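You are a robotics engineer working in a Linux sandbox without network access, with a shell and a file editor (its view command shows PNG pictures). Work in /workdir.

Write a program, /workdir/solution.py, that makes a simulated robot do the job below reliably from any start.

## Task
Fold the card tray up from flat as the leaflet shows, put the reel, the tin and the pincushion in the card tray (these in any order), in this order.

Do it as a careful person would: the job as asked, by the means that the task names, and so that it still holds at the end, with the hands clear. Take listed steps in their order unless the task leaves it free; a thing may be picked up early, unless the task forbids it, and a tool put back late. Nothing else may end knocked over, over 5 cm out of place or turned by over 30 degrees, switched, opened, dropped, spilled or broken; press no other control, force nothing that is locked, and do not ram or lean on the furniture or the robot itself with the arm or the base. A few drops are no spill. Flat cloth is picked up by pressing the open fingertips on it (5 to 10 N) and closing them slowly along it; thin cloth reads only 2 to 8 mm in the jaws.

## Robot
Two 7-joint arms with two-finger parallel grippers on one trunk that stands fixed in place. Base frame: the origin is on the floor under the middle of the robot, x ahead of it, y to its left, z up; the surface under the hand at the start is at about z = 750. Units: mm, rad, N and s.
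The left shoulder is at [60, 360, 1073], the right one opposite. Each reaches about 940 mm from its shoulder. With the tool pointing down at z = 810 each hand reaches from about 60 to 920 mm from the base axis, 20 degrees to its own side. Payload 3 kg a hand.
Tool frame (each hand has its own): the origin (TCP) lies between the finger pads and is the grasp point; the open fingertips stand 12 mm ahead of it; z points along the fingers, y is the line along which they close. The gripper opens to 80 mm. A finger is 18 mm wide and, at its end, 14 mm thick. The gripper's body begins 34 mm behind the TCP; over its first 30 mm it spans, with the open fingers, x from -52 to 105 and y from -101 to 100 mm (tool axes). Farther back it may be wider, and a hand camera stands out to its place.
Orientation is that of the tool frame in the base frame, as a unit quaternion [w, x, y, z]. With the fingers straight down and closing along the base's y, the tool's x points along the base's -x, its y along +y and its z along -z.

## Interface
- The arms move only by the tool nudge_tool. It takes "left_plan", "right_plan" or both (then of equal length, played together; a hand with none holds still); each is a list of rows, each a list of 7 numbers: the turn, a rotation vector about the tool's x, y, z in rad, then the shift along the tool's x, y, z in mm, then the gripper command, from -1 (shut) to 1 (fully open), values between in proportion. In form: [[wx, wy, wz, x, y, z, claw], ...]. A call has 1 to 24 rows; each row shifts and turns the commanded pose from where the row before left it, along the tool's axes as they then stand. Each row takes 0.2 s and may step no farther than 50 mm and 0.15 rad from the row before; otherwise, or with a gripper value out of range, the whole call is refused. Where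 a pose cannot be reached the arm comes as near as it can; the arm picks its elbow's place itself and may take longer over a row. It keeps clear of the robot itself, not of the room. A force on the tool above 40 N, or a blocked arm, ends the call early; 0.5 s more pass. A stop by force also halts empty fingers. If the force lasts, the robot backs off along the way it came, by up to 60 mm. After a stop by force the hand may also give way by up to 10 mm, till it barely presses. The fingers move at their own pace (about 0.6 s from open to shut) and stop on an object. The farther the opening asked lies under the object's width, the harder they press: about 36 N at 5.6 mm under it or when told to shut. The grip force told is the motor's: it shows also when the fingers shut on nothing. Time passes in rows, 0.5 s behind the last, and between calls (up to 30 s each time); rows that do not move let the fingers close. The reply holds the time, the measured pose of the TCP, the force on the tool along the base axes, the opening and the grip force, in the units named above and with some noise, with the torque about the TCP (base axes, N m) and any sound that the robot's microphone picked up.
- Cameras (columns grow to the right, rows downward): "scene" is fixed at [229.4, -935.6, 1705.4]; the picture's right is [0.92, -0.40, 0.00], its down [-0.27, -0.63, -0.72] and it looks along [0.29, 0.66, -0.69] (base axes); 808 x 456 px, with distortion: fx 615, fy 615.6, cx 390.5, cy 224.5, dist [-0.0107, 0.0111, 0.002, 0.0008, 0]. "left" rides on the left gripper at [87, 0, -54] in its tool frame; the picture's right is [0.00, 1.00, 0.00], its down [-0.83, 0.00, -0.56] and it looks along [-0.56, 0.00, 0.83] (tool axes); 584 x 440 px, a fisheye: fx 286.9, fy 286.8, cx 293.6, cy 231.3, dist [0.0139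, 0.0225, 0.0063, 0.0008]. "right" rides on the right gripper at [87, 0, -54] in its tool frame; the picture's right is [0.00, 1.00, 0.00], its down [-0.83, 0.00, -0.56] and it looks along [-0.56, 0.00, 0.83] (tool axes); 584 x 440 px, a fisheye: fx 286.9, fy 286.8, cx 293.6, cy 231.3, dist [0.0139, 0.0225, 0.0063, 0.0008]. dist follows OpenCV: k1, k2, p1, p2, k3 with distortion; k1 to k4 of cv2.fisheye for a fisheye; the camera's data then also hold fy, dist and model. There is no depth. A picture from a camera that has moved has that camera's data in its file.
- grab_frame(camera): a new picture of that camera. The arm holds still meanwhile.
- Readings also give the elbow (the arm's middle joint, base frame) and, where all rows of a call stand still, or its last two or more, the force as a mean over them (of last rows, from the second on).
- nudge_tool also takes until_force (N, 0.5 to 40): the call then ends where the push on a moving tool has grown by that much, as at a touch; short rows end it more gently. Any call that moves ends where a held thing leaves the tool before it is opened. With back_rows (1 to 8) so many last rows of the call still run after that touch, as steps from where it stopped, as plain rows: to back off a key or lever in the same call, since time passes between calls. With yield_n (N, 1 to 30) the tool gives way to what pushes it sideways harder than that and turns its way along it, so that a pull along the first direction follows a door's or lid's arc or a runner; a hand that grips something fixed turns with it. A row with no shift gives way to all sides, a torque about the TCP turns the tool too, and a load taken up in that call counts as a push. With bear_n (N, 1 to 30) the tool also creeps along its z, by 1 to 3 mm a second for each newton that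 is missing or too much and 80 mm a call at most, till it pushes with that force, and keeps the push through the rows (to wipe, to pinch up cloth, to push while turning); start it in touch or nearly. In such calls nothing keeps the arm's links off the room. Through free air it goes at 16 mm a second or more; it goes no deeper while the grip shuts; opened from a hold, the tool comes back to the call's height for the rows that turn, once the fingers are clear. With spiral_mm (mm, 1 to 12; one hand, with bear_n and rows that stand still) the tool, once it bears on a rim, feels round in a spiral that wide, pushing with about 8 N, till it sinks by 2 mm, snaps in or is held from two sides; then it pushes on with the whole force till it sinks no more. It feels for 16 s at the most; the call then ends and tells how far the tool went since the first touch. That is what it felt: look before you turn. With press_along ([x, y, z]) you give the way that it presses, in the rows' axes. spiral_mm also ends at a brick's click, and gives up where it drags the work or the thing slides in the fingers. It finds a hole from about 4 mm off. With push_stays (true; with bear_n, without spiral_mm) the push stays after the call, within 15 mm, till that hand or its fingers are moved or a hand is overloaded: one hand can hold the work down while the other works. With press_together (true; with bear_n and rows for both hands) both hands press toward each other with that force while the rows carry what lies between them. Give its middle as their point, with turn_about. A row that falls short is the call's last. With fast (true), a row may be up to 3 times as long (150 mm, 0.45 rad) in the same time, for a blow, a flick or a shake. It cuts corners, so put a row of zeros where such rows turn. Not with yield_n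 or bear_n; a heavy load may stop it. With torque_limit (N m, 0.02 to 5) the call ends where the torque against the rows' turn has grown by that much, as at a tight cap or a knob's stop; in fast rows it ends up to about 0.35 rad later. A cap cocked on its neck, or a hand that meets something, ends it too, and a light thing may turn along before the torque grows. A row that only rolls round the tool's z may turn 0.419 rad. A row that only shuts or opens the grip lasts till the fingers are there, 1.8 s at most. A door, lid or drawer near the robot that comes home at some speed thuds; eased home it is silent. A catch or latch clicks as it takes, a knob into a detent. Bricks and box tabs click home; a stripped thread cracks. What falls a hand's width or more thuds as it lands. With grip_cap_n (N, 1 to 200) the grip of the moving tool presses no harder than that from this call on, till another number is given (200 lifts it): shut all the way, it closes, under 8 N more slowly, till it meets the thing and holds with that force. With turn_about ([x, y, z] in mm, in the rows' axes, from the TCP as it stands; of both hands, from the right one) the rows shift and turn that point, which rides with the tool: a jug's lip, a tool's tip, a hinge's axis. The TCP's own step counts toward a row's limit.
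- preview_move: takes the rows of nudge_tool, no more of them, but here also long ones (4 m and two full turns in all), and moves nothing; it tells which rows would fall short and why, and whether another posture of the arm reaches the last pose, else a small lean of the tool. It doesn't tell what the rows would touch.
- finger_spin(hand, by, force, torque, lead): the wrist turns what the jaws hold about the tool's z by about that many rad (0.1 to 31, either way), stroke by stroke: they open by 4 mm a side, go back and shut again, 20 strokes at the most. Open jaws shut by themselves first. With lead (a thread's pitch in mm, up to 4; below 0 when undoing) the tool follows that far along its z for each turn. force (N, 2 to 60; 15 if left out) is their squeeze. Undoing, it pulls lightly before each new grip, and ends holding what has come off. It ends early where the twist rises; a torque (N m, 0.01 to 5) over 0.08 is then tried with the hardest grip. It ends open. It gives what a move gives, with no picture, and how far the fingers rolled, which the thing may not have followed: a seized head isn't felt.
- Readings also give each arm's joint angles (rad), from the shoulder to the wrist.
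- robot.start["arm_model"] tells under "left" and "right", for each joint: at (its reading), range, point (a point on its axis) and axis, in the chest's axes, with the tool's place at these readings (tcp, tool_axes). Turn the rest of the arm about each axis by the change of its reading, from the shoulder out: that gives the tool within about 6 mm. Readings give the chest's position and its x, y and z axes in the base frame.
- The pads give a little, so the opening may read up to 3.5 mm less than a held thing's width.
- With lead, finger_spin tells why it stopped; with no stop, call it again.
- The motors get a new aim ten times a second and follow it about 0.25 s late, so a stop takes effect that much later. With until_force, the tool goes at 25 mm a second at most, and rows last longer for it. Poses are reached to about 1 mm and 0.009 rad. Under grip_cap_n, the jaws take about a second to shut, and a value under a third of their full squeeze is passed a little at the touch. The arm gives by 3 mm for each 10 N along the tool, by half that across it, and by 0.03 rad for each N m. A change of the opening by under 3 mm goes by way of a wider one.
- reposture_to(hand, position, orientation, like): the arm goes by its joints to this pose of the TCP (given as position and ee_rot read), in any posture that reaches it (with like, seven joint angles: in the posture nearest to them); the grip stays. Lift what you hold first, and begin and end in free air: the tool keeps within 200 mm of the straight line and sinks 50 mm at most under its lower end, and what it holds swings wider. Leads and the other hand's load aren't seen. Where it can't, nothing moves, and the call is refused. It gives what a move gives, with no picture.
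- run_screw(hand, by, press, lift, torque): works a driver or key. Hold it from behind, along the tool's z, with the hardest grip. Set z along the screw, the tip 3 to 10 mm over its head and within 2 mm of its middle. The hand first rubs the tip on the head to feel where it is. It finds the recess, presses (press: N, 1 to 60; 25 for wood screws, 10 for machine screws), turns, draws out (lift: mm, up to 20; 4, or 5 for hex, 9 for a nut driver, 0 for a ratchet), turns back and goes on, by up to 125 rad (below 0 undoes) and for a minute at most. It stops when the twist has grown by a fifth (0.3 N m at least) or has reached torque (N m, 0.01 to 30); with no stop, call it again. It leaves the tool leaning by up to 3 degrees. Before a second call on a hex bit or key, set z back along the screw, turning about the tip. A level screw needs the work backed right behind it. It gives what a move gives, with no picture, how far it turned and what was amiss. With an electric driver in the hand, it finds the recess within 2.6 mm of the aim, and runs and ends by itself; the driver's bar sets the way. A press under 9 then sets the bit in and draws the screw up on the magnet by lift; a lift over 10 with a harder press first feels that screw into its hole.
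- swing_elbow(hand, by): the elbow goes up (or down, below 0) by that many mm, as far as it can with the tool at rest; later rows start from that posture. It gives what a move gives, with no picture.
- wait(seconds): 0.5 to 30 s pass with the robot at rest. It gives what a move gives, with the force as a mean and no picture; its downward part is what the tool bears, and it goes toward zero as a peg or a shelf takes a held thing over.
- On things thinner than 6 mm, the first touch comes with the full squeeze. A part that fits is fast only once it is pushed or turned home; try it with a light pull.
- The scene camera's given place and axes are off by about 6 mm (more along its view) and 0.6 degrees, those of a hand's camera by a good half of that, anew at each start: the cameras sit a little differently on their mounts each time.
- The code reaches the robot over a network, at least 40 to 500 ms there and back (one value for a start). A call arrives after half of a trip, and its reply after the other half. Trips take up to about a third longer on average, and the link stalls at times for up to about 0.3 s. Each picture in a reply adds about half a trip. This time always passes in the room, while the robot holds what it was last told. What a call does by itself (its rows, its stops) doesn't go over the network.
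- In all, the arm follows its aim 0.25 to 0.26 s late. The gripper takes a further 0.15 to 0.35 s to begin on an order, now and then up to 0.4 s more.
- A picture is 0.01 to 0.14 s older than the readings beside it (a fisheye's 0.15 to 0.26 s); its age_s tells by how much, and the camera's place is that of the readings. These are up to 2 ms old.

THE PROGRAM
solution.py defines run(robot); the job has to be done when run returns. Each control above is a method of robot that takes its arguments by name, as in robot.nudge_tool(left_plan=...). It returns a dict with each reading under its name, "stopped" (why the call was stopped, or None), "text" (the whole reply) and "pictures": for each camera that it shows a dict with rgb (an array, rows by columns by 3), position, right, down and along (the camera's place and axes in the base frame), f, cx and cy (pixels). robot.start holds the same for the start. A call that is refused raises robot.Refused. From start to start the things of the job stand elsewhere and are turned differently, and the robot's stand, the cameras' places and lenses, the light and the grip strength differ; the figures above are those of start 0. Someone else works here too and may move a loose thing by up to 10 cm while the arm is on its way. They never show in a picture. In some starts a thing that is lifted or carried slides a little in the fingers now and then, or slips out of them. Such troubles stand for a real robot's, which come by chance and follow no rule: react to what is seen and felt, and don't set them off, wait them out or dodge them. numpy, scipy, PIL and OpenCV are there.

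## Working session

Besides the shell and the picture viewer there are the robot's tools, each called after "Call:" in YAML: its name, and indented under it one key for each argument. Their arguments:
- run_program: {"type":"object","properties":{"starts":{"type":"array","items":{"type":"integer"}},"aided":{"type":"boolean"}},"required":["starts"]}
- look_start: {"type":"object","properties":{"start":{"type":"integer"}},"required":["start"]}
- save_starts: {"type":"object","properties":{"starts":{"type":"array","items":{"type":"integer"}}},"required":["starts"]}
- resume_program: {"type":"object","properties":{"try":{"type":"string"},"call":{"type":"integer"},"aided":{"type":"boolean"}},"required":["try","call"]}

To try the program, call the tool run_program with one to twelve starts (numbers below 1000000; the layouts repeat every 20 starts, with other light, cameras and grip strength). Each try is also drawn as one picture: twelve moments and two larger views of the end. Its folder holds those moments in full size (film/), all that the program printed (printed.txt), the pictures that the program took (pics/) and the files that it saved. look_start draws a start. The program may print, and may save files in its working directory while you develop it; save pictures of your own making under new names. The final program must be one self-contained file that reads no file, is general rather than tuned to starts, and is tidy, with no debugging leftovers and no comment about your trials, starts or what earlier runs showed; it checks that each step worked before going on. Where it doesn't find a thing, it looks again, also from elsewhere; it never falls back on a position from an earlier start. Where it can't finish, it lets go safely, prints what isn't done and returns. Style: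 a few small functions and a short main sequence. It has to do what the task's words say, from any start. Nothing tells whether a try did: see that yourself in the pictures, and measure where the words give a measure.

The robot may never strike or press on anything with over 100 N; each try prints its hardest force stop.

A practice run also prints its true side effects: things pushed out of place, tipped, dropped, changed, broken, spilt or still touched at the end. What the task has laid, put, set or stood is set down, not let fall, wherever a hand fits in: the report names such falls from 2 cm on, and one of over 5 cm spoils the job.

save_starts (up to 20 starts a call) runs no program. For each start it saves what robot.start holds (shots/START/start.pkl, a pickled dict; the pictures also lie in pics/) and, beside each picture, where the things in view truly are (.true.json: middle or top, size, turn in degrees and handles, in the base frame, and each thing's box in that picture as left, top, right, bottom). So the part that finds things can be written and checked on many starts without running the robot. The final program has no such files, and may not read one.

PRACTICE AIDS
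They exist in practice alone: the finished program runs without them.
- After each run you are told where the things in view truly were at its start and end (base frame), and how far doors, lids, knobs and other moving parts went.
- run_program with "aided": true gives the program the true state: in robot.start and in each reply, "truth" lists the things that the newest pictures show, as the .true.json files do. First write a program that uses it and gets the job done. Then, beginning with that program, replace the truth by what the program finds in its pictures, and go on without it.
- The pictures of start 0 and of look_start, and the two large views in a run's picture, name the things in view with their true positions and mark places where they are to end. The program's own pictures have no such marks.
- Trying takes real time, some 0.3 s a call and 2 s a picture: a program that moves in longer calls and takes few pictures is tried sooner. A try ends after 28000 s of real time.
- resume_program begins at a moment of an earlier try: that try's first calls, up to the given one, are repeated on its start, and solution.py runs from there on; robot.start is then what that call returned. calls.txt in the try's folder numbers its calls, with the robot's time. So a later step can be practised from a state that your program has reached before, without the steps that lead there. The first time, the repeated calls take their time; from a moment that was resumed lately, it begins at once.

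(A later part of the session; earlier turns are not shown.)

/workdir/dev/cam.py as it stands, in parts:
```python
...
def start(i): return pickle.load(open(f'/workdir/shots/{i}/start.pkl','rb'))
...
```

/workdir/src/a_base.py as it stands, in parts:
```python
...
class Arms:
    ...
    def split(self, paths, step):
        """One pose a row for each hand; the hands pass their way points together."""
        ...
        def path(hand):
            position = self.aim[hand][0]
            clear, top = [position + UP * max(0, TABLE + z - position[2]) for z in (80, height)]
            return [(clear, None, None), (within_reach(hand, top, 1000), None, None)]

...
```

```bash
cd /workdir/runs; grep -n -E "=====|TROUBLE|FIT|WALL|LOOK|EARS" 048_start12/log.txt | cut -c1-200 | head -130
```

```text
1:===== get_bearings [] t 0.0 {}
4:3 LOOK left 
6:5 LOOK right 
9:8 LOOK left 
10:   FIT 15 [468.7 -32.8] 62.5 0.43  err [ 0.5 -0.5] 0.5
16:11 LOOK left 
17:   FIT 15 [469.5 -30.3] 62.4 0.7  err [ 3.1 -0.1] 0.4
23:14 LOOK right 
24:   FIT 15 [464.1 -30.9] 61.6 0.42  err [-0.   4.4] -0.4
30:17 LOOK right 
31:   FIT 15 [469.6 -27.8] 61.7 0.67  err [5.3 1.1] -0.3
35:===== slide_blank [] t 23.9 {'reel': array([ 387.2, -319.8]), 'tin': array([ 584., -308.]), 'pincushion': array([502., 310.])} [ 460. -100.] 125
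38:20 LOOK left 
39:   FIT 15 [467.8 -31.4] 62.4 0.69  err [1.4 0.9] 0.4
43:===== set_aside ['reel'] t 28.4 {'reel': array([ 388.2, -326.3]), 'tin': array([ 584., -308.]), 'pincushion': array([502., 310.])}
46:23 LOOK right 
50:26 LOOK right 
62:37 LOOK right 
64:===== set_aside ['tin'] t 49.7 {'reel': array([ 403.7, -460.3]), 'tin': array([ 584., -308.]), 'pincushion': array([502., 310.])}
67:40 LOOK right 
71:43 LOOK right 
83:54 LOOK right 
87:57 LOOK left 
88:   FIT 15 [467.7 -31.3] 62.4 0.69  err [1.4 1.1] 0.4
96:   TROUBLE stopped in row 9 (left hand): the force on the tool passed its limit at 40 N (the readings are from after the stop); the commanded pose is now the measured one
101:66 LOOK left 
102:   FIT 15 [469.  -32.6] 61.7 0.7  err [0.7 1.5] 0.7
120:81 LOOK right 
121:   FIT 15 [460.1 -95.7] 126.5 0.62  err [ 0.2 -0.2] -0.5
125:===== crease_walls [] t 122.2 {'reel': array([ 403.7, -457.3]), 'tin': array([ 630. , -399.2]), 'pincushion': array([502., 310.])}
128:84 LOOK right 
129:   FIT 15 [459.8 -95.8] 126.6 0.63  err [0.2 0. ] -0.4
133:   WALL left 0 0.67
134:   WALL right 3 0.65
148:98 LOOK right BW=10 FW=6
149:   FIT 15 [453.5 -99.7] 126.0 0.59  err [0.6 0.3] 0.0
153:   WALL left 9 0.67
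154:   WALL right 6 0.57
155:===== crease_walls [] t 155.3 {'reel': array([ 403.7, -457.3]), 'tin': array([ 630. , -399.2]), 'pincushion': array([502., 310.])}
158:101 LOOK right BW=10 FW=6
159:   FIT 15 [453.4 -99.9] 126.0 0.61  err [0.4 0.5] 0.0
163:   WALL left 10 0.7
164:   WALL right 13 0.65
177:114 LOOK right BW=23 FW=18
178:   FIT 15 [ 445.9 -104.2] 125.7 0.61  err [-0.1  0.2] -0.3
182:   WALL left 22 0.77
183:   WALL right 20 0.53
184:===== bend_wall ['right'] t 187.3 {'reel': array([ 403.7, -457.3]), 'tin': array([ 630. , -399.2]), 'pincushion': array([502., 310.])}
187:117 LOOK right BW=23 FW=18
188:   FIT 15 [ 446.2 -104.4] 125.6 0.59  err [-0.4  0.1] -0.4
192:   WALL right 22 0.66
193:   WALL left 22 0.74
207:131 LOOK right BW=22 FW=75
208:   FIT 15 [452.1 -98.2] 125.3 0.62  err [-0.2  0. ] -0.7
212:   WALL right 75 0.18
213:===== bend_wall ['left'] t 222.3 {'reel': array([ 403.7, -457.3]), 'tin': array([ 630. , -399.2]), 'pincushion': array([502., 310.])}
216:134 LOOK right BW=22 FW=75
217:   FIT 15 [452.  -98.3] 125.3 0.61  err [-0.3  0.2] -0.7
221:   WALL left 22 0.73
222:   WALL right 75 0.22
236:148 LOOK right BW=74 FW=75 LBE=-1 RBE=-1
237:   FIT 15 [ 439.  -107.9] 125.0 0.65  err [ 0.1 -0.1] -1.0
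241:   WALL left 76 0.7
242:===== fold_ears ['right'] t 257.4 {'reel': array([ 403.7, -457.3]), 'tin': array([ 630. , -399.2]), 'pincushion': array([502., 310.])}
245:151 LOOK right BW=74 FW=75 LBE=-1 RBE=-1
246:   FIT 15 [ 438.7 -107.9] 125.0 0.64  err [0.2 0.2] -1.0
269:171 LOOK right BW=74 FW=70 LBE=-1 RBE=83 RFE=78
270:   FIT 15 [ 434. -110.] 126.3 0.63  err [0.1 0. ] -0.7
274:   EARS [[0.44, 0.65], [0.12, 0.15]]
275:   TROUBLE an ear has not stayed folded
280:176 LOOK right BW=74 FW=70 LBE=-1 RBE=83 RFE=78
281:   FIT 15 [ 434. -110.] 126.2 0.64  err [-0.  0.] -0.8
304:196 LOOK right BW=74 FW=67 LBE=-1 RBE=86 RFE=83
305:   FIT 15 [ 430.6 -112.1] 127.0 0.62  err [0.1 0.4] -0.0
309:   EARS [[0.5, 0.68], [0.07, 0.17]]
310:===== fold_ears ['left'] t 353.6 {'reel': array([ 403.7, -457.3]), 'tin': array([ 630. , -399.2]), 'pincushion': array([502., 310.])}
313:199 LOOK right BW=74 FW=67 LBE=-1 RBE=86 RFE=83
314:   FIT 15 [ 430.6 -112. ] 126.9 0.6  err [0.3 0.3] -0.1
337:219 LOOK right BW=69 FW=75 LBE=78 LFE=82 RBE=86 RFE=82
338:   FIT 15 [ 433.  -112.6] 127.6 0.65  err [ 0.3 -0.3] -0.4
342:   EARS [[0.78, 0.77], [0.58, 0.56]]
343:===== close_end ['right'] t 400.6 {'reel': array([ 403.7, -457.3]), 'tin': array([ 630. , -399.2]), 'pincushion': array([502., 310.])}
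346:222 LOOK right BW=69 FW=75 LBE=78 LFE=82 RBE=86 RFE=82
347:   FIT 15 [ 432.9 -112.4] 127.5 0.64  err [ 0.5 -0.3] -0.5
416:===== close_end ['left'] t 510.2 {'reel': array([ 403.7, -457.3]), 'tin': array([ 630. , -399.2]), 'pincushion': array([502., 310.])}
419:290 LOOK right BW=85 FW=84 LBE=78 LFE=82 RBE=89 RFE=89 RIW=100 ROW=89 RWT=79
420:   FIT 15 [ 430.  -111.3] 126.4 0.62  err [0.3 1. ] -0.6
439:   TROUBLE a pose is out of reach
444:310 LOOK right BW=84 FW=89 LBE=78 LFE=82 RBE=89 RFE=89 RIW=100 ROW=89 RWT=78
445:   FIT 15 [ 431.3 -112.9] 126.0 0.57  err [-0.3  1.1] -1.0
464:   TROUBLE a pose is out of reach
469:330 LOOK right BW=84 FW=89 LBE=78 LFE=82 LIW=4 LOW=12 LWT=18 RBE=89? RFE=89 RIW=100 ROW=89 RWT=78
470:   FIT 15 [431.1 -99.3] 121.4 0.18  err [66.5  3.9] -0.6
471:   FIT 120 [ 468.4 -154.8] 120.9 0.44  err [-0.4  0.9] -1.1
474:333 LOOK right BW=84 FW=89 LBE=78 LFE=82 LIW=4? LOW=12 LWT=18 RBE=89 RFE=89 RIW=100 ROW=89 RWT=78
475:   FIT 15 [ 468.6 -154.7] 121.3 0.52  err [-0.4  0.7] -0.7
479:===== set_aside ['tin'] t 604.2 {'reel': array([ 403.7, -457.3]), 'tin': array([ 621.7, -392.4]), 'pincushion': array([502., 310.])}
482:336 LOOK right BW=84 FW=89 LBE=78 LFE=82? LIW=4 LOW=12 LWT=18 RBE=89 RFE=89 RIW=100 ROW=89 RWT=78
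486:339 LOOK right BW=84 FW=89 LBE=78 LFE=82? LIW=4 LOW=12 LWT=18 RBE=89 RFE=89 RIW=100 ROW=89 RWT=78
498:350 LOOK right BW=84? FW=89? LBE=78 LFE=82 LIW=4 LOW=12 LWT=18 RBE=89 RFE=89 RIW=100 ROW=89 RWT=78
502:353 LOOK right BW=84 FW=89 LBE=78 LFE=82 LIW=4? LOW=12 LWT=18 RBE=89 RFE=89 RIW=100 ROW=89 RWT=78
503:   FIT 15 [ 468.8 -154.7] 121.4 0.52  err [-0.5  0.5] -0.6
522:   TROUBLE a pose is out of reach
527:373 LOOK right BW=84 FW=89 LBE=78 LFE=82 LIW=4? LOW=13 LWT=18 RBE=89 RFE=89 RIW=100 ROW=89 RWT=78
528:   FIT 15 [ 469.7 -147.7] 116.3 0.25  err [34.4  1.2] -1.7
529:   FIT 120 [ 486.  -178.2] 117.5 0.49  err [-0.2  0.1] -0.5
532:376 LOOK right BW=84 FW=89 LBE=78 LFE=82 LIW=4? LOW=13 LWT=18 RBE=89 RFE=89 RIW=100 ROW=89 RWT=78
533:   FIT 15 [ 486.1 -178.2] 117.7 0.54  err [-0.2  0. ] -0.3
552:   TROUBLE a pose is out of reach
557:396 LOOK right BW=84 FW=89 LBE=78 LFE=82 LIW=4 LOW=14 LWT=19 RBE=89? RFE=89 RIW=100 ROW=89 RWT=78
558:   FIT 15 [ 497.4 -194. ] 112.9 0.28  err [27.   2.2] -2.1
559:   FIT 120 [ 509.3 -218.3] 114.1 0.53  err [0.  0.7] -0.9
562:399 LOOK right BW=84 FW=89 LBE=78 LFE=82 LIW=4? LOW=14 LWT=19 RBE=89 RFE=89 RIW=100 ROW=89 RWT=78
563:   FIT 15 [ 509.7 -218.3] 114.4 0.56  err [-0.2  0.4] -0.6
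567:===== set_aside ['tin'] t 726.9 {'reel': array([ 403.7, -457.3]), 'tin': array([ 665.3, -426. ]), 'pincushion': array([502., 310.])}
570:402 LOOK right BW=84 FW=89 LBE=78 LFE=82? LIW=4 LOW=14? LWT=19 RBE=89 RFE=89 RIW=100 ROW=89 RWT=78
574:405 LOOK right BW=84 FW=89 LBE=78 LFE=82? LIW=4 LOW=14? LWT=19 RBE=89 RFE=89 RIW=100 ROW=89 RWT=78
586:416 LOOK right BW=84? FW=89? LBE=78 LFE=82 LIW=4 LOW=14 LWT=19 RBE=89 RFE=89 RIW=100 ROW=89 RWT=78
590:419 LOOK right BW=84 FW=89 LBE=78 LFE=82 LIW=4? LOW=14 LWT=19 RBE=89 RFE=89 RIW=100 ROW=89 RWT=78
591:   FIT 15 [ 509.7 -218.3] 114.3 0.56  err [-0.2  0.4] -0.7
610:   TROUBLE a pose is out of reach
615:439 LOOK right BW=84 FW=89 LBE=78 LFE=82 LIW=4? LOW=15 LWT=19 RBE=89 RFE=89 RIW=100 ROW=89 RWT=78
616:   FIT 15 [ 512.7 -212.9] 110.0 0.24  err [35.9  2.1] -2.0
617:   FIT 120 [ 526.6 -246.2] 111.4 0.52  err [-0.   0.5] -0.6
620:442 LOOK right BW=84 FW=89 LBE=78 LFE=82 LIW=4? LOW=15 LWT=19 RBE=89 RFE=89 RIW=100 ROW=89 RWT=78
621:   FIT 15 [ 526.7 -246.3] 111.5 0.57  err [-0.2  0.4] -0.5
640:   TROUBLE a pose is out of reach
```

```bash
cd /workdir/runs; sed -n 88,100p 048_start12/log.txt | cut -c1-420; sed -n 416,466p 048_start12/log.txt | cut -c1-420; awk '$1>=288 && $1<=310' 048_start12/joints.txt
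```

```text
   FIT 15 [467.7 -31.3] 62.4 0.69  err [1.4 1.1] 0.4
   SHOWS reel True [ 404.2 -457.3] err [1.2 2.7] 
   SHOWS tin False [ 630.  -399.2] err [ 0.  -1.2] 
   SHOWS pincushion False [502. 310.] err [-1.  2.] 
58 travel<slide_blank  l* p[191.2  87.7 140.6] F[-0.6  0.1  1.2] w0.4 e632 | r* p[-190.2   91.2  145. ] F[-0.4  0.3  0. ] w0.1 e646 
59 slide_blank<fold_tray  l* p[185.4  87.6  64.5] F[-0.2  0.4 -0.6] w0.4 e605 | r* p[-182.6   89.5   66.9] F[-0.2  0.4 -0.4] w0.1 e638 
60 lower<slide_blank {'until_force': 8} l* p[183.7  90.   19. ] F[ 0.4  1.1 -1. ] w0.4 e583 | r* p[-182.9   89.    19.7] F[ 0.3  0.9 -0.1] w0.1 e614 
61 touch_table<slide_blank {'until_force': 2} l* p[183.9  88.4  12.6] F[ 0.3 -1.4  0.6] w12.6 e578 | r p[-183.    89.1   19.7] F[ 0.3 -0.8  1. ] w0.1 e614 ['stopped in row 9 (left hand): the force on the tool passed its limit at 40 N (the readings are from after the stop); the commanded pose is now the measured one']
   TROUBLE stopped in row 9 (left hand): the force on the tool passed its limit at 40 N (the readings are from after the stop); the commanded pose is now the measured one
62 let_go<let_go_safely {'grip_cap_n': 200} l* p[183.9  88.7  12.6] F[ 0.4  0.9 -0.3] w33.2 e578 | r* p[-183.    89.1   19.7] F[ 0.7 -0.7 -1.1] w0.1 e614 
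63 rise<let_go  l* p[183.7  88.2 139.6] F[-0.6 -0.4 -0.8] w33.2 e633 | r* p[-182.8   89.1  141. ] F[-0.3 -0.1 -0.4] w0.1 e648 
64 travel<look  l* p[ -0.7  -0.7 200.6] F[0.  0.1 1.2] w80.1 e616 | r* p[-311.1 -162.9  229.8] F[-0.4 -0.   0.3] w0.1 e650 
65 grab<look  l* p[ -0.8  -0.5 200.9] F[-0.6 -0.8  0.1] w80.1 e616 | r p[-311.  -162.1  230. ] F[-0.5 -0.1 -0.2] w0.1 e650 
===== close_end ['left'] t 510.2 {'reel': array([ 403.7, -457.3]), 'tin': array([ 630. , -399.2]), 'pincushion': array([502., 310.])}
288 travel<look  l* p[ 278.9 -214.   233.6] F[-1.  -0.3  0.2] w67.6 e628 | r* p[ -1.    0.1 198.5] F[-0.1 -0.7 -0.4] w79.9 e645 
289 grab<look  l p[ 279.1 -214.1  232.5] F[-0.8 -0.  -0.3] w67.6 e630 | r* p[ -1.    0.2 198.3] F[-0.6 -0.1 -0.3] w79.9 e645 
290 LOOK right BW=85 FW=84 LBE=78 LFE=82 RBE=89 RFE=89 RIW=100 ROW=89 RWT=79
   FIT 15 [ 430.  -111.3] 126.4 0.62  err [0.3 1. ] -0.6
   SHOWS reel False [ 403.7 -457.3] err [0.7 2.7] 
   SHOWS tin False [ 630.  -399.2] err [ 0.  -1.2] 
   SHOWS pincushion False [502. 310.] err [-1.  2.] 
291 travel<hold_wall  l* p[249.   -1.7 134.2] F[ 0.7  0.1 -0.7] w0.0 e625 | r* p[-79.   73.3 131.1] F[ 0.   0.2 -0.5] w60.1 e639 
292 hold_wall<close_end  l p[249.3  -2.2 134.3] F[0.9 0.2 0.7] w0.0 e625 | r* p[-78.   71.9  85.4] F[ 0.8 -0.5  0.2] w60.1 e632 
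293 lower<hold_wall {'until_force': 8} l p[248.7  -1.8 134.3] F[-0.3 -0.5  0. ] w0.0 e625 | r* p[-77.5  66.7  31.4] F[ 0.6 -0.5  0.2] w60.1 e596 
294 hold_wall<close_end  l p[248.7  -1.7 134.3] F[1.  0.8 0.4] w0.0 e625 | r* p[-77.4  66.7  31.5] F[ 0.3 -1.   0.4] w2.5 e596 
295 keep_down<hold_wall {'bear_n': 14, 'push_stays': True} l p[248.9  -1.6 134.4] F[0.3 0.3 0.6] w0.0 e625 | r* p[-77.4  66.5  31.3] F[ 1.8  3.3 14.3] w2.5 e596 
296 start_flap<close_end  l* p[251.7  -0.5  65.8] F[ 0.1  0.2 -0.4] w0.0 e626 | r p[-77.6  66.3  31.3] F[ 0.6  3.2 14.7] w2.5 e596 
297 lower<start_flap {'until_force': 8} l* p[250.9  -0.9  17.4] F[ 0.4 -1.3  0.4] w0.0 e569 | r p[-77.6  66.1  31.1] F[ 0.9  0.9 12.1] w2.5 e593 
298 touch_table<start_flap {'until_force': 2} l* p[251.1  -1.   10.9] F[ 1.  -0.7  0.7] w0.0 e534 | r p[-77.8  66.   31.3] F[ 1.1  3.9 15.2] w2.5 e593 
299 press<start_flap {'bear_n': 6} l* p[247.5  -0.3  10.9] F[4.6 1.8 0.4] w0.0 e531 | r p[-77.9  65.9  31.2] F[ 0.8  3.1 12.2] w2.5 e593 
300 press<start_flap {'bear_n': 9} l* p[227.6  -0.6  30. ] F[ 0.6 -0.2  0.1] w0.0 e541 | r p[-77.8  65.7  31.2] F[ 0.6  2.7 12.7] w2.5 e593 
301 press<start_flap {'bear_n': 9} l* p[204.   -0.7  39.5] F[-0.7  0.9  1. ] w0.0 e536 | r p[-77.9  65.7  31.2] F[ 1.6  2.  13.9] w2.5 e593 
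302 press<start_flap {'bear_n': 9} l* p[180.6  -0.1  41.5] F[-0.2  0.  -0.1] w0.0 e529 | r p[-78.   65.6  31.1] F[ 0.3  2.  11.8] w2.5 e595 
303 start_flap<close_end  l* p[254.9  -0.4  34.5] F[ 0.3 -0.3  0.2] w0.0 e552 | r p[-78.1  65.6  31.1] F[ 1.9  0.9 12.2] w2.5 e595 
304 raise_flap<close_end  l* p[241.5   0.3  14.7] F[ 2.6 -0.8 -0.9] w0.0 e521 | r p[-78.1  65.6  31. ] F[-1.2  1.3 15.8] w2.5 e595 
305 raise_flap<close_end  l* p[169.2   1.7 101.8] F[-0.1 -0.5  0.9] w0.0 e542 | r p[-78.8  65.6  30.9] F[-0.5  2.4 13. ] w2.5 e594 ['left hand out of reach, approached as far as the arm can: row 18 (row 18: the arm would meet the other arm; short by 5.0 mm and 0.0 rad)']
   TROUBLE a pose is out of reach
306 let_go<let_go_safely {'grip_cap_n': 200} l* p[169.2   1.5 101.7] F[-0.3  0.2 -0.6] w0.0 e542 | r* p[-77.8  66.1  26.2] F[0.3 0.7 0.7] w22.3 e589 
307 rise<let_go  l* p[169.5   1.3 139.6] F[-0.4 -0.3 -0.2] w0.0 e554 | r* p[-77.5  65.4 141.9] F[ 0.5 -0.2  0.4] w22.3 e636 
308 travel<look  l* p[ 279.  -207.4  232.2] F[0.7 0.1 0.2] w0.0 e601 | r* p[  0.1  -0.4 200.3] F[-0.3  0.1 -0.4] w79.9 e647 
309 grab<look  l p[ 280.3 -207.5  231.8] F[-0.1  0.5  0.9] w0.0 e600 | r* p[  0.1  -0.4 200.4] F[ 0.1 -0.4  0.4] w79.9 e647 
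310 LOOK right BW=84 FW=89 LBE=78 LFE=82 RBE=89 RFE=89 RIW=100 ROW=89 RWT=78
   FIT 15 [ 431.3 -112.9] 126.0 0.57  err [-0.3  1.1] -1.0
   SHOWS reel False [ 403.7 -457.3] err [0.7 2.7] 
   SHOWS tin False [ 630.  -399.2] err [ 0.  -1.2] 
   SHOWS pincushion False [502. 310.] err [-1.  2.] 
311 travel<hold_wall  l* p[252.8  -1.2 134.8] F[0.2 0.2 0.1] w0.0 e557 | r* p[-77.4  73.2 130.6] F[-0.1 -0.1  0.7] w60.1 e639 
312 hold_wall<close_end  l p[253.1  -1.6 134.8] F[ 0.4 -0.5 -0.2] w0.0 e557 | r* p[-77.5  72.9  87.1] F[ 0.3 -0.3 -0.9] w60.1 e630 
313 lower<hold_wall {'until_force': 8} l p[252.9  -1.6 134.8] F[0.5 0.3 0. ] w0.0 e557 | r* p[-77.8  66.9  30.1] F[ 0.7 -0.5 -0.4] w60.1 e592 
314 hold_wall<close_end  l p[252.9  -1.4 134.9] F[-0.2  0.2  0.2] w0.0 e557 | r* p[-77.9  67.   30.4] F[-0.8  0.3  0.6] w2.4 e592 
315 keep_down<hold_wall {'bear_n': 14, 'push_stays': True} l p[253.1  -1.3 134.9] F[ 0.4  0.1 -1. ] w0.0 e557 | r* p[-77.9  66.8  30.2] F[ 0.4  4.8 13.9] w2.4 e592 
316 start_flap<close_end  l* p[251.1   0.9  66.7] F[-0.3  0.3  0.3] w0.0 e552 | r p[-78.   66.7  30.2] F[ 0.9  2.2 13. ] w2.4 e592 
317 lower<start_flap {'until_force': 8} l* p[250.8  -0.9  17.5] F[-0.5 -0.1  0.1] w0.0 e526 | r p[-78.   66.5  30.1] F[-0.3  2.6 13.3] w2.4 e592 
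318 touch_table<start_flap {'until_force': 2} l* p[250.6  -0.6  12.4] F[-0.6  0.4  0.2] w0.0 e518 | r p[-78.   66.1  30. ] F[ 0.5  2.7 13.1] w2.4 e593 
319 press<start_flap {'bear_n': 6} l* p[241.3  -1.2  12.5] F[ 4.  -0.2  0.6] w0.0 e513 | r p[-78.3  66.1  30. ] F[ 1.7  1.6 16.1] w2.4 e592 
320 press<start_flap {'bear_n': 9} l* p[235.6  -1.4  33.8] F[ 7.4 -0.3  1.6] w0.0 e530 | r p[-79.5  66.   30.1] F[-6.   1.9 13.1] w2.4 e592 
321 press<start_flap {'bear_n': 9} l* p[224.1  -1.   51. ] F[ 7.4 -0.7  4.6] w0.0 e536 | r p[-79.6  66.   30.1] F[-5.6  2.8 16.8] w2.4 e592 
322 press<start_flap {'bear_n': 9} l* p[209.2  -1.1  63.7] F[ 4.8 -0.4  5.3] w0.0 e538 | r p[-79.6  66.   30.1] F[-3.6  1.9 14.8] w2.4 e592 
323 start_flap<close_end  l* p[255.8  -0.2  35.6] F[-0.5  0.5 -0.6] w0.0 e539 | r p[-79.4  66.   30. ] F[-1.   1.  16.2] w2.4 e592 
324 raise_flap<close_end  l* p[240.9   0.6  14.3] F[1.  0.7 0.1] w0.0 e515 | r p[-79.3  65.9  30. ] F[-0.5  3.1 14.8] w2.4 e592 
325 raise_flap<close_end  l* p[169.9  -0.2 100.7] F[ 1.5 -0.6  0.8] w0.0 e539 | r p[-79.2  66.   29.9] F[-1.4  4.6 18.4] w2.4 e592 ['left hand out of reach, approached as far as the arm can: row 18 (row 18: the arm would meet the other arm; short by 6.0 mm and 0.0 rad)']
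   TROUBLE a pose is out of reach
326 let_go<let_go_safely {'grip_cap_n': 200} l* p[169.7  -0.3 100.6] F[ 0.  -0.1  0.6] w0.0 e542 | r* p[-78.1  66.9  25.3] F[-0.2 -0.7  0.8] w22.6 e592 
327 rise<let_go  l* p[168.6   0.5 138.4] F[ 1.2  0.5 -0.7] w0.0 e552 | r* p[-78.7  67.6 141.9] F[0.5 0.9 0.1] w22.6 e638 
288 travel 1.103 -0.489 -0.81 2.669 -0.461 0.871 0.66 -1.82 0.143 2.396 2.546 -0.154 0.7 0.044 70.2 475.3 1378.1 120.2 -361.8 1395.1
289 grab 1.101 -0.483 -0.81 2.67 -0.463 0.869 0.66 -1.82 0.143 2.395 2.548 -0.152 0.7 0.04 70.1 472.2 1379.9 116.8 -359.4 1395.3
291 travel 1.911 -0.417 -1.194 2.836 -0.73 0.597 -1.122 -1.766 0.18 2.072 2.766 -0.33 0.483 -1.602 165.4 427.4 1375.3 127.8 -391.3 1388.6
292 hold_wall 1.909 -0.419 -1.192 2.836 -0.73 0.599 -1.122 -1.717 -0.126 2.171 2.759 0.346 0.328 -2.082 165.4 427.4 1375.3 141.5 -286.2 1382.0
293 lower 1.911 -0.417 -1.192 2.836 -0.728 0.599 -1.122 -2.012 -0.354 2.571 2.66 0.836 0.262 -2.438 165.4 427.4 1375.3 174.8 -223.3 1346.0
294 hold_wall 1.911 -0.417 -1.192 2.836 -0.728 0.599 -1.124 -2.012 -0.353 2.573 2.662 0.836 0.262 -2.44 165.4 427.4 1375.3 174.8 -223.3 1346.0
295 keep_down 1.911 -0.417 -1.192 2.836 -0.728 0.599 -1.124 -2.016 -0.354 2.576 2.66 0.843 0.26 -2.445 165.4 427.4 1375.3 174.8 -223.3 1346.0
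296 start_flap 2.782 -0.187 -2.07 2.838 -0.66 0.271 -1.162 -2.012 -0.356 2.574 2.66 0.841 0.257 -2.442 179.5 327.2 1375.7 174.8 -223.3 1346.0
297 lower 2.855 -0.518 -2.272 2.697 -1.34 0.4 -0.675 -2.012 -0.356 2.574 2.66 0.841 0.257 -2.442 272.2 355.7 1318.6 174.0 -222.2 1343.1
298 touch_table 2.667 -0.71 -2.126 2.674 -1.503 0.588 -0.609 -2.012 -0.358 2.574 2.658 0.841 0.257 -2.44 304.8 407.9 1284.5 174.0 -222.2 1343.1
299 press 2.676 -0.717 -2.124 2.663 -1.491 0.597 -0.614 -2.014 -0.358 2.576 2.658 0.843 0.258 -2.443 305.9 405.2 1280.9 174.0 -222.2 1343.1
300 press 2.646 -0.702 -2.046 2.642 -1.382 0.625 -0.686 -2.016 -0.358 2.576 2.658 0.843 0.26 -2.443 299.3 405.3 1290.8 174.0 -222.2 1343.1
301 press 2.662 -0.723 -2.016 2.588 -1.318 0.665 -0.73 -2.014 -0.358 2.576 2.656 0.843 0.26 -2.443 304.6 400.7 1286.5 174.0 -222.2 1343.1
302 press 2.709 -0.757 -2.023 2.522 -1.286 0.7 -0.752 -2.014 -0.358 2.576 2.656 0.843 0.258 -2.443 313.6 396.8 1278.6 177.2 -218.5 1345.0
303 start_flap 2.555 -0.665 -2.0 2.723 -1.415 0.604 -0.668 -2.016 -0.358 2.576 2.656 0.846 0.258 -2.449 285.6 419.1 1302.0 177.2 -218.5 1345.0
304 raise_flap 2.625 -0.777 -2.07 2.655 -1.513 0.663 -0.607 -2.018 -0.358 2.578 2.656 0.85 0.258 -2.45 313.5 416.2 1270.8 177.2 -218.5 1345.0
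305 raise_flap 2.534 -0.747 -1.768 2.536 -1.14 0.824 -0.834 -2.018 -0.36 2.574 2.656 0.846 0.262 -2.45 292.2 421.9 1291.9 177.4 -221.8 1343.9
306 let_go 2.532 -0.747 -1.768 2.536 -1.141 0.822 -0.833 -2.033 -0.372 2.601 2.651 0.876 0.253 -2.47 292.2 421.9 1291.9 177.1 -217.3 1338.9
307 rise 2.417 -0.738 -1.607 2.548 -1.045 0.892 -0.887 -1.724 0.222 2.037 2.74 -0.387 0.532 -1.55 276.5 438.3 1304.3 126.2 -406.8 1386.0
308 travel 1.347 -0.644 -1.042 2.648 -0.677 0.974 0.829 -1.768 0.157 2.349 2.545 -0.168 0.717 0.079 95.1 527.9 1350.7 115.9 -362.7 1396.6
309 grab 1.344 -0.646 -1.038 2.649 -0.679 0.976 0.827 -1.768 0.159 2.349 2.545 -0.169 0.717 0.08 91.8 530.0 1350.3 115.9 -362.7 1396.6
```

```bash
cd /workdir/runs; grep -n -B12 -A8 "TROUBLE" 048_start15/log.txt | cut -c1-330; python3 - <<'E'
import pickle
s=pickle.load(open('/workdir/shots/0/start.pkl','rb'))
import pprint; pprint.pprint(s['arm_model'],width=200)
E
```

```text
114-75 LOOK right 
115-   FIT 15 [612.1 -39.9] 124.1 0.57  err [-0.8  0.4] 0.1
116-   SHOWS reel False [ 598.5 -385. ] err [ 0.5 -2. ] 
117-   SHOWS tin False [ 524.8 -280.2] err [ 1.8 -2.2] 
118-   SHOWS pincushion False [729.8 372.7] err [-4.2 -8.3] 
119-   WALL left 0 0.64
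120-   WALL right 1 0.65
121-76 travel<come_to_walls  l* p[  91.6 -143.2  139.7] F[-0.7  1.2  0.8] w80.1 e543 | r* p[-90.9 144.6 139.2] F[ 0.2  0.6 -0.6] w79.9 e618 
122-77 come_to_walls<crease_walls  l* p[   1.1 -139.4   81.6] F[ 0.5 -1.6  0.3] w80.1 e456 | r* p[ -0.6 141.1  84.1] F[-0.   0.1  0.6] w79.9 e600 
123-78 lower<crease_walls {'until_force': 8} l* p[   0.3 -139.2   15.3] F[-0.2  0.  -0.2] w80.1 e421 | r* p[  0.2 140.   18. ] F[ 0.2 -0.8 -0.1] w79.9 e565 
124-79 touch_table<crease_walls {'until_force': 2} l* p[   0.4 -139.1   13. ] F[-0.1 -0.9 -0.3] w80.1 e422 | r p[  0.2 140.   18.1] F[0.6 0.6 0.6] w79.9 e565 
125-80 touch_table<crease_walls {'until_force': 2} l p[   0.4 -139.3   13. ] F[-0.2 -0.7  0.6] w80.1 e422 | r* p[  0.5 140.6  12.9] F[-0.1  0.4  0.5] w79.9 e563 ['stopped in row 7 (right hand): the force on the tool passed its limit at 40 N (the readings are from after the stop); the commanded pose is now the measured one']
126:   TROUBLE stopped in row 7 (right hand): the force on the tool passed its limit at 40 N (the readings are from after the stop); the commanded pose is now the measured one
127-81 let_go<let_go_safely {'grip_cap_n': 200} l* p[   0.4 -139.3   13. ] F[ 0.4  0.4 -0.1] w80.1 e422 | r* p[  0.5 140.4  13. ] F[ 0.3  0.2 -0.3] w79.9 e563 
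128-82 rise<let_go  l* p[   1.2 -138.8  140.8] F[ 0.5 -1.3  0.4] w80.1 e489 | r* p[  1.1 140.6 140.5] F[-0.5 -1.  -0.7] w79.9 e618 
129-83 travel<look  l* p[ 353.8 -104.1  229.7] F[-0.6 -0.2 -0.9] w80.1 e647 | r* p[ -0.1  -0.3 199.6] F[ 0.7  0.5 -0.6] w79.9 e576 
130-84 grab<look  l p[ 353.3 -104.1  229.7] F[-0.   0.5  0. ] w80.1 e647 | r* p[ -0.2  -0.3 199.7] F[-1.1  0.2 -0.4] w79.9 e577 
131-85 LOOK right 
132-   FIT 15 [611.9 -40. ] 124.1 0.58  err [-0.8  0.7] 0.1
133-   SHOWS reel False [ 598.5 -385. ] err [ 0.5 -2. ] 
134-   SHOWS tin False [ 524.8 -280.2] err [ 1.8 -2.2] 
{'left': {'at': [0.29199, -0.01641, 0.10751, 2.16019, 0.00192, 0.99763, 0.39828],
          'axis': [[0.0, 0.0, -1.0], [0.2879, 0.9577, 0.0], [0.0156, -0.0047, -0.9999], [0.3889, 0.9213, 0.0017], [-0.7744, 0.3259, 0.5422], [0.3879, 0.9217, 0.0001], [-0.0001, 0.0, 1.0]],
          'point': [[60.0, 360.0, 0.0], [60.0, 360.0, 0.0], [55.1, 361.5, 316.0], [131.1, 329.4, 317.3], [469.6, 186.7, 178.4], [469.6, 186.7, 178.4], [550.7, 152.6, 71.4]],
          'range': [[-2.86234, 2.86234], [-1.72788, 1.72788], [-2.86234, 2.86234], [0.10472, 3.03687], [-2.86234, 2.86234], [-0.57596, 3.12414], [-3.64774, 2.07694]],
          'slides': [False, False, False, False, False, False, False],
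          'tcp': [550.7, 152.6, -28.6],
          'tool_axes': [[-1.0, 0.0001, -0.0001], [0.0001, 1.0, 0.0], [0.0001, 0.0, -1.0]]},
 'right': {'at': [0.03142, -0.15882, 0.0089, 2.40663, 0.00175, 0.89396, 0.0391],
           'axis': [[0.0, 0.0, 1.0], [-0.0314, 0.9995, 0.0], [-0.1581, -0.005, 0.9874], [-0.0401, 0.9992, -0.0014], [0.7788, 0.0304, -0.6265], [-0.039, 0.9992, 0.0], [-0.0002, 0.0, -1.0]],
           'point': [[60.0, -360.0, 0.0], [60.0, -360.0, 0.0], [10.0, -361.6, 312.0], [91.4, -358.3, 325.1], [442.2, -344.4, 148.8], [442.2, -344.4, 148.8], [530.1, -341.0, 41.8]],
           'range': [[-2.86234, 2.86234], [-1.72788, 1.72788], [-2.86234, 2.86234], [0.10472, 3.03687], [-2.86234, 2.86234], [-0.57596, 3.12414], [-3.64774, 2.07694]],
           'slides': [False, False, False, False, False, False, False],
           'tcp': [530.0, -341.0, -58.2],
           'tool_axes': [[-1.0, 0.0, 0.0002], [0.0, 1.0, 0.0], [-0.0002, 0.0, -1.0]]}}
```

```bash
cd /workdir; grep -l "reposture\|swing_elbow" dev/* src_043/* 2>/dev/null; grep -H "would meet" runs/*/log.txt 2>/dev/null | cut -c1-330 | head -30; ls runs/*/joints.txt | wc -l; grep -H "===== slide_blank" runs/*/log.txt | sed 's/ \[\] t.*}//' ; cat dev/t1.py
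```

```text
runs/048_start12/log.txt:260 tuck_flap<close_end {'bear_n': 27} l p[105.5   0.9  69.3] F[ 0.  -0.6 10.2] w47.7 e588 | r* p[-103.4   -1.2   29.5] F[-1.5  4.  20.9] w9.1 e578 ["right hand out of reach, approached as far as the arm can: row 4 (row 4: the arm would meet the robot's body; short by 0.0 mm and 0.0 rad)"]
runs/048_start12/log.txt:266 tuck_flap<close_end {'bear_n': 27} l p[105.6   1.   69.3] F[ 0.2 -1.3  9.8] w47.7 e588 | r* p[-103.1   -0.7   29. ] F[-1.1  6.6 23.7] w9.2 e579 ["right hand out of reach, approached as far as the arm can: row 1 (row 1: the arm would meet the robot's body; short by 0.0 mm and 0.0 rad)"]
runs/048_start12/log.txt:278 tuck_flap<close_end {'bear_n': 27} l p[105.7   1.1  69.2] F[ 0.8 -0.4 10.1] w47.7 e588 | r* p[-103.1   -0.3   28. ] F[-2.5  4.2 20.4] w9.2 e583 ["right hand out of reach, approached as far as the arm can: row 1 (row 1: the arm would meet the robot's body; short by 0.0 mm and 0.0 rad)"]
runs/048_start12/log.txt:284 tuck_flap<close_end {'bear_n': 27} l p[105.7   1.1  69.2] F[-0.4 -0.5  9.1] w47.7 e588 | r* p[-103.    -0.3   27.8] F[ 0.7  8.4 21.8] w9.8 e580 ["right hand out of reach, approached as far as the arm can: row 1 (row 1: the arm would meet the robot's body; short by 0.0 mm and 0.0 rad)"]
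runs/048_start12/log.txt:305 raise_flap<close_end  l* p[169.2   1.7 101.8] F[-0.1 -0.5  0.9] w0.0 e542 | r p[-78.8  65.6  30.9] F[-0.5  2.4 13. ] w2.5 e594 ['left hand out of reach, approached as far as the arm can: row 18 (row 18: the arm would meet the other arm; short by 5.0 mm and 0.0 rad)']
runs/048_start12/log.txt:325 raise_flap<close_end  l* p[169.9  -0.2 100.7] F[ 1.5 -0.6  0.8] w0.0 e539 | r p[-79.2  66.   29.9] F[-1.4  4.6 18.4] w2.4 e592 ['left hand out of reach, approached as far as the arm can: row 18 (row 18: the arm would meet the other arm; short by 6.0 mm and 0.0 rad)']
runs/048_start12/log.txt:368 raise_flap<close_end  l* p[178.9   0.2  97. ] F[ 0.6 -0.7 -0.1] w0.0 e511 | r p[-78.1  66.5  29.9] F[-1.8  0.7 10.3] w2.6 e564 ['left hand out of reach, approached as far as the arm can: row 17 (row 17: the arm would meet the other arm; short by 6.0 mm and 0.0 rad)']
runs/048_start12/log.txt:391 raise_flap<close_end  l* p[177.6  -0.3  96. ] F[ 0.5 -0.5  0.8] w0.0 e490 | r p[-78.4  67.   31.5] F[-0.7  2.2 15.1] w2.6 e567 ['left hand out of reach, approached as far as the arm can: row 17 (row 17: the arm would meet the other arm; short by 7.0 mm and 0.0 rad)']
runs/048_start12/log.txt:434 raise_flap<close_end  l* p[178.7   1.8  97.8] F[1.2 0.3 0.1] w0.0 e470 | r p[-79.7  66.4  30.3] F[-0.4  1.3 13.4] w2.5 e547 ['left hand out of reach, approached as far as the arm can: row 17 (row 17: the arm would meet the other arm; short by 7.0 mm and 0.0 rad)']
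runs/048_start12/log.txt:457 raise_flap<close_end  l* p[180.6   0.6  95.7] F[ 0.7 -0.5 -0.2] w0.0 e435 | r p[-79.3  66.5  31.7] F[-0.3  1.5 14.1] w2.4 e552 ['left hand out of reach, approached as far as the arm can: row 17 (row 17: the arm would meet the other arm; short by 8.0 mm and 0.0 rad)']
runs/048_start19/log.txt:156 bend_wall<fold_tray  l* p[   1.  -133.4   20.3] F[ 0.4 -6.5  3.7] w79.9 e484 | r* p[ 0.8 87.8 57.9] F[-0.6  5.9  3. ] w79.7 e619 ['right hand out of reach, approached as far as the arm can: row 2 (row 2: the arm would meet the other arm; short by 5.0 mm and 0.035 rad)']
9
runs/043_start0/log.txt:===== slide_blank [550.   0.] 55
runs/046_start15/log.txt:===== slide_blank [610.  40.] 125
runs/046_start16/log.txt:===== slide_blank [640.   0.] 55
runs/046_start19/log.txt:===== slide_blank [420.  40.] 125
runs/046_start9/log.txt:===== slide_blank [610.   0.] 55
runs/048_start12/log.txt:===== slide_blank [ 460. -100.] 125
runs/048_start15/log.txt:===== slide_blank [610. -40.] 125
runs/048_start16/log.txt:===== slide_blank [610.  40.] 55
runs/048_start19/log.txt:===== slide_blank [ 450. -140.] 125
import sys,time; sys.path.insert(0,'/workdir/dev')
import cam
exec(''.join(open('/workdir/src/'+f).read() for f in ('a_base.py','b_see.py','c_fold.py','d_things.py')))
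tiles=[]
for i in range(20):
    s=cam.start(i); T=cam.truth(i); t0=time.time()
    P=[Picture(s['pictures'][h]) for h in HANDS]; sc=Scene(None); tb=sc.table=Table(P); sc.tray=tb.find_blank()
    sc.things={n:np.array([*T[n]['centre'][:2],750.]) for n in THINGS}
    G=choose_spot(sc); route=sc.tray.route(G); out=f'{i} blank {sc.tray.centre[:2]} {sc.tray.yaw} spot {G.centre[:2]} {G.yaw}'
    im=np.ascontiguousarray(np.dstack([tb.top*120,np.nan_to_num(tb.blue*500+60).clip(0,255),(tb.maps['leaflet']<0)*255]).astype(np.uint8)[::-1,::-1])
    px=lambda p:(int((800-p[1])/4),int((1100-p[0])/4))
    for a,b,z in FOLDING: cv2.polylines(im,[np.array([px(G.at(a*i,b*j,0)) for i,j in((1,1),(1,-1),(-1,-1),(-1,1))])],True,(255,255,255) if z==0 else (150,150,150))
    for n in THINGS:
        cv2.circle(im,px(sc.things[n]),6,(0,0,255))
        if in_the_way(n,sc.things[n],route,20):
            try: p=choose_parking(sc,n,hand_for(sc,n),route); cv2.line(im,px(p),px(sc.things[n]),(0,0,255),2); sc.things[n]=p; out+=f' park {n} {p[:2]}'
            except Trouble as e: out+=' '+str(e)
    print(out,f'{time.time()-t0:.1f}s'); tiles.append(im)
cv2.imwrite('/workdir/pics/v.png',np.vstack([np.hstack(tiles[r*4:r*4+4]) for r in range(5)]))
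```

```bash
cd /workdir; cat > dev/fk.py <<'E'
import numpy as np,pickle
from scipy.spatial.transform import Rotation as Rot
AM=pickle.load(open('/workdir/shots/0/start.pkl','rb'))['arm_model']
def fk(h,q):
    m=AM[h]; P=np.array(m['point']+[m['tcp']],float); A=np.array(m['axis'],float); T=np.array(m['tool_axes'],float)
    for i in range(7):
        R=Rot.from_rotvec(A[i]/np.linalg.norm(A[i])*(q[i]-m['at'][i])).as_matrix()
        P[i+1:]=P[i]+(P[i+1:]-P[i])@R.T; A[i+1:]=A[i+1:]@R.T; T=T@R.T
    return P+(0,0,1073),A,T
def caps(h,q):
    P,A,T=fk(h,q); s=-1 if h=='left' else 1
    W=P[4]; b=A[5]*s; f=A[4]*(1 if (W-P[3])@A[4]>0 else -1); tcp=P[7]
    x,y,z=T
    return {'elbow':(P[3]-A[3]*40,P[3]+A[3]*40,65),'fore':(W-f*310,W-f*210,60),'thin':(W-f*200+b*80,W-f*60+b*80,25),'wrist':(W-b*10,W+b*70,50),
      'l7':(tcp-z*(207+50),tcp-z*110,45),'hand':(tcp-z*65-y*70,tcp-z*65+y*70,32),'cam':(tcp-z*60,tcp-z*60+x*85,25),'upper':(P[0],P[2],60)}
def seg(a,b,c,d):
    t=np.linspace(0,1,15)[:,None]; return np.linalg.norm((a+t*(b-a))[:,None]-(c+t*(d-c))[None],axis=2).min()
def clear(ql,qr,n=3):
    L,R=caps('left',ql),caps('right',qr)
    return sorted((round(seg(*l[:2],*r[:2])-l[2]-r[2]),a,b) for a,l in L.items() for b,r in R.items())[:n]
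if __name__=='__main__':
    for run,ns in (('048_start12',(305,325,260)),('048_start19',(156,))):
        J={int(l.split()[0]):np.array(l.split()[2:16],float) for l in open(f'/workdir/runs/{run}/joints.txt')}
        for n in ns: print(run,n,clear(J[n][:7],J[n][7:]),fk('left',J[n][:7])[0][[4,7]].round(),fk('right',J[n][7:])[0][[3,4,7]].round())
    for run in ('043_start0','046_start9','048_start15','048_start16','048_start12'):
        res={}
        for l in open(f'/workdir/runs/{run}/joints.txt'):
            w=l.split(); q=np.array(w[2:16],float); c=clear(q[:7],q[7:],1)[0]
            res[w[1]]=min(res.get(w[1],(999,)),c+(w[0],))
        print(run,{k:v for k,v in res.items() if v[0]<60})
E
python3 dev/fk.py
```

```text
048_start12 305 [(37, 'hand', 'wrist'), (58, 'l7', 'wrist'), (64, 'l7', 'thin')] [[ 336.  112. 1059.]
 [ 328.   24.  852.]] [[ 176. -220. 1344.]
 [ 339. -195.  987.]
 [ 424. -215.  780.]]
048_start12 325 [(37, 'hand', 'wrist'), (57, 'l7', 'wrist'), (61, 'l7', 'thin')] [[ 341.  112. 1058.]
 [ 332.   25.  850.]] [[ 174. -214. 1342.]
 [ 339. -192.  986.]
 [ 424. -216.  779.]]
048_start12 260 [(10, 'l7', 'wrist'), (20, 'l7', 'thin'), (60, 'hand', 'wrist')] [[ 294.   19. 1026.]
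 [ 369.  -29.  819.]] [[ 223. -241. 1329.]
 [ 407. -197.  985.]
 [ 497. -193.  779.]]
048_start19 156 [(30, 'thin', 'wrist'), (33, 'thin', 'thin'), (45, 'wrist', 'l7')] [[469. -33. 977.]
 [548. -73. 770.]] [[ 119. -235. 1369.]
 [ 270. -184. 1010.]
 [ 367. -202.  808.]]Traceback (most recent call last):
  File "/workdir/dev/fk.py", line 27, in <module>
    for l in open(f'/workdir/runs/{run}/joints.txt'):
             ~~~~^^^^^^^^^^^^^^^^^^^^^^^^^^^^^^^^^^^
FileNotFoundError: [Errno 2] No such file or directory: '/workdir/runs/043_start0/joints.txt'
```

```bash
cd /workdir; ls runs/*/joints.txt; cat > dev/t2.py <<'E'
import sys,glob; sys.path.insert(0,'/workdir/dev')
from fk import *
for f in sorted(glob.glob('/workdir/runs/*/joints.txt')):
    res={}
    for l in open(f):
        w=l.split()
        if len(w)<16: continue
        q=np.array(w[2:16],float)
        for c in clear(q[:7],q[7:],4):
            k=tuple(sorted(c[1:])); res[k]=min(res.get(k,(999,)),(c[0],w[1],w[0]))
    print(f[14:25],{k:v for k,v in res.items() if v[0]<60})
E
python3 dev/t2.py; awk '{print $1,$2,"L",$3,$4,$5,$7,"R",$10,$11,$12,$14}' runs/048_start16/joints.txt | awk 'NR%6==0' | head -60
```

```text
runs/046_start15/joints.txt
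runs/046_start16/joints.txt
runs/046_start19/joints.txt
runs/046_start9/joints.txt
runs/047_start16/joints.txt
runs/048_start12/joints.txt
runs/048_start15/joints.txt
runs/048_start16/joints.txt
runs/048_start19/joints.txt
046_start15 {('wrist', 'wrist'): (49, 'fold_ears', '121'), ('l7', 'wrist'): (29, 'crease_walls', '66'), ('l7', 'thin'): (39, 'crease_walls', '66')}
046_start16 {('wrist', 'wrist'): (54, 'fold_ears', '104'), ('l7', 'wrist'): (41, 'crease_walls', '48')}
046_start19 {}
046_start9/ {('hand', 'hand'): (44, 'tuck_flap', '267'), ('wrist', 'wrist'): (50, 'fold_ears', '153'), ('l7', 'wrist'): (42, 'crease_walls', '83'), ('hand', 'l7'): (38, 'raise_flap', '206')}
047_start16 {}
048_start12 {('wrist', 'wrist'): (28, 'raise_flap', '238'), ('hand', 'wrist'): (30, 'let_go', '369'), ('thin', 'wrist'): (48, 'raise_flap', '238'), ('l7', 'wrist'): (9, 'tuck_flap', '274'), ('hand', 'l7'): (39, 'raise_flap', '238'), ('l7', 'thin'): (14, 'tuck_flap', '253')}
048_start15 {('hand', 'hand'): (47, 'rise', '297'), ('wrist', 'wrist'): (54, 'raise_flap', '215'), ('l7', 'wrist'): (34, 'bend_wall', '123'), ('hand', 'l7'): (39, 'raise_flap', '215'), ('l7', 'thin'): (48, 'bend_wall', '123')}
048_start16 {('hand', 'hand'): (48, 'tuck_flap', '222'), ('wrist', 'wrist'): (59, 'fold_ears', '116'), ('l7', 'wrist'): (38, 'rise', '193'), ('hand', 'l7'): (40, 'raise_flap', '169')}
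048_start19 {('wrist', 'wrist'): (43, 'clamp', '124'), ('thin', 'wrist'): (30, 'bend_wall', '156'), ('l7', 'wrist'): (42, 'bend_wall', '155'), ('thin', 'thin'): (28, 'bend_wall', '154')}
9 travel L 0.552 0.815 -0.058 0.047 R 0.012 -0.188 -0.023 -0.005
18 travel L 0.283 -0.185 -0.216 -0.054 R 0.463 0.777 0.007 -0.007
25 touch_table L 0.407 0.672 -0.042 -0.005 R 0.068 0.726 0.168 -0.276
31 slide_blank L 0.12 0.634 0.089 -0.202 R 0.6 0.463 0.075 -0.147
39 travel L 0.332 0.197 -0.003 -0.002 R 0.234 0.541 0.152 -0.106
45 clamp L 0.492 0.487 0.009 -0.028 R 0.384 0.951 0.106 -0.201
51 travel L 0.487 0.393 0.047 -0.016 R 0.234 -0.187 -0.126 -0.042
59 lower L 0.456 0.461 0.035 -0.033 R 0.372 0.963 0.103 -0.129
65 crease_walls L 0.452 0.401 0.045 -0.03 R 0.405 0.84 0.119 -0.138
72 grab L 0.456 0.34 0.073 -0.024 R 0.276 -0.187 -0.159 -0.052
79 bend_wall L 0.328 0.541 0.162 -0.014 R 0.431 0.935 0.061 -0.066
85 travel L 0.41 0.339 0.131 -0.061 R 0.354 -0.18 -0.227 -0.059
93 lower L 0.372 0.428 0.101 -0.087 R 0.433 0.934 0.031 -0.031
99 bend_wall L 0.365 0.553 0.113 -0.077 R 0.302 0.937 0.241 0.229
106 grab L 0.34 0.314 0.192 -0.077 R 0.377 -0.19 -0.25 -0.075
113 fold_ears L 0.056 0.925 0.351 -0.131 R 0.572 0.654 -0.04 0.056
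119 lower L -0.199 0.545 0.379 -0.072 R 0.576 0.656 -0.044 0.054
125 travel L 0.319 0.321 0.216 -0.094 R 0.393 -0.182 -0.251 -0.063
133 lower L 0.077 0.564 0.262 -0.318 R 0.602 0.155 0.009 0.143
139 fold_ears L 0.079 0.565 0.26 -0.319 R 0.675 0.545 0.028 0.087
145 fold_ears L 0.08 0.565 0.257 -0.326 R 0.49 0.337 0.047 0.166
152 grab L 0.312 0.314 0.223 -0.096 R 0.325 -0.178 -0.175 -0.042
159 start_flap L 0.073 0.78 0.103 -0.105 R 0.543 0.646 -0.002 0.012
165 press L 0.119 0.73 0.108 -0.112 R 0.539 0.646 -0.002 0.014
171 raise_flap L -0.044 0.745 0.356 0.251 R 0.541 0.648 -0.002 0.012
177 keep_down L -0.044 0.747 0.356 0.25 R 0.613 0.464 0.021 -0.009
183 tuck_flap L 0.087 0.695 0.258 0.108 R 0.616 0.469 0.019 -0.012
189 tuck_flap L 0.274 0.688 0.089 -0.101 R 0.616 0.469 0.019 -0.014
195 grab L 0.36 0.318 0.169 -0.072 R 0.351 -0.178 -0.199 -0.051
202 start_flap L 0.098 0.557 0.241 -0.312 R 0.717 0.206 -0.143 0.093
208 press L 0.093 0.559 0.241 -0.312 R 0.705 0.3 -0.105 0.086
214 raise_flap L 0.093 0.559 0.244 -0.312 R 0.236 0.527 0.445 0.361
220 tuck_flap L 0.093 0.559 0.244 -0.314 R 0.873 0.536 -0.215 0.229
226 tuck_flap L 0.093 0.56 0.244 -0.314 R 0.85 0.574 -0.19 0.236
232 tuck_flap L 0.093 0.56 0.244 -0.314 R 0.838 0.576 -0.182 0.232
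238 rise L 0.01 0.323 0.351 -0.192 R 0.867 0.325 -0.227 0.112
246 grab L -0.209 -0.18 0.099 0.03 R 0.597 0.466 -0.621 0.419
253 set_down L -0.209 -0.18 0.099 0.03 R 1.061 0.817 -0.426 0.471
260 travel L -0.209 -0.18 0.099 0.03 R 1.339 0.653 -0.799 0.529
269 pick_up L -0.209 -0.18 0.099 0.03 R 0.476 0.824 -0.534 0.525
275 set_down L -0.209 -0.18 0.099 0.03 R 1.112 0.721 -0.45 0.527
282 grab L 0.157 0.323 0.384 -0.159 R 1.276 -0.396 -1.121 -0.473
291 grab L 0.056 0.984 0.093 -0.087 R 1.274 -0.396 -1.119 -0.473
298 set_down L -0.089 0.857 0.113 -0.126 R 1.274 -0.396 -1.119 -0.471
305 grab L -0.387 0.679 0.51 -0.36 R 1.274 -0.394 -1.117 -0.471
313 pick_up L -0.325 0.923 0.414 -0.454 R 1.272 -0.394 -1.117 -0.471
319 travel L 0.138 0.321 0.408 -0.168 R 1.272 -0.394 -1.115 -0.469
```

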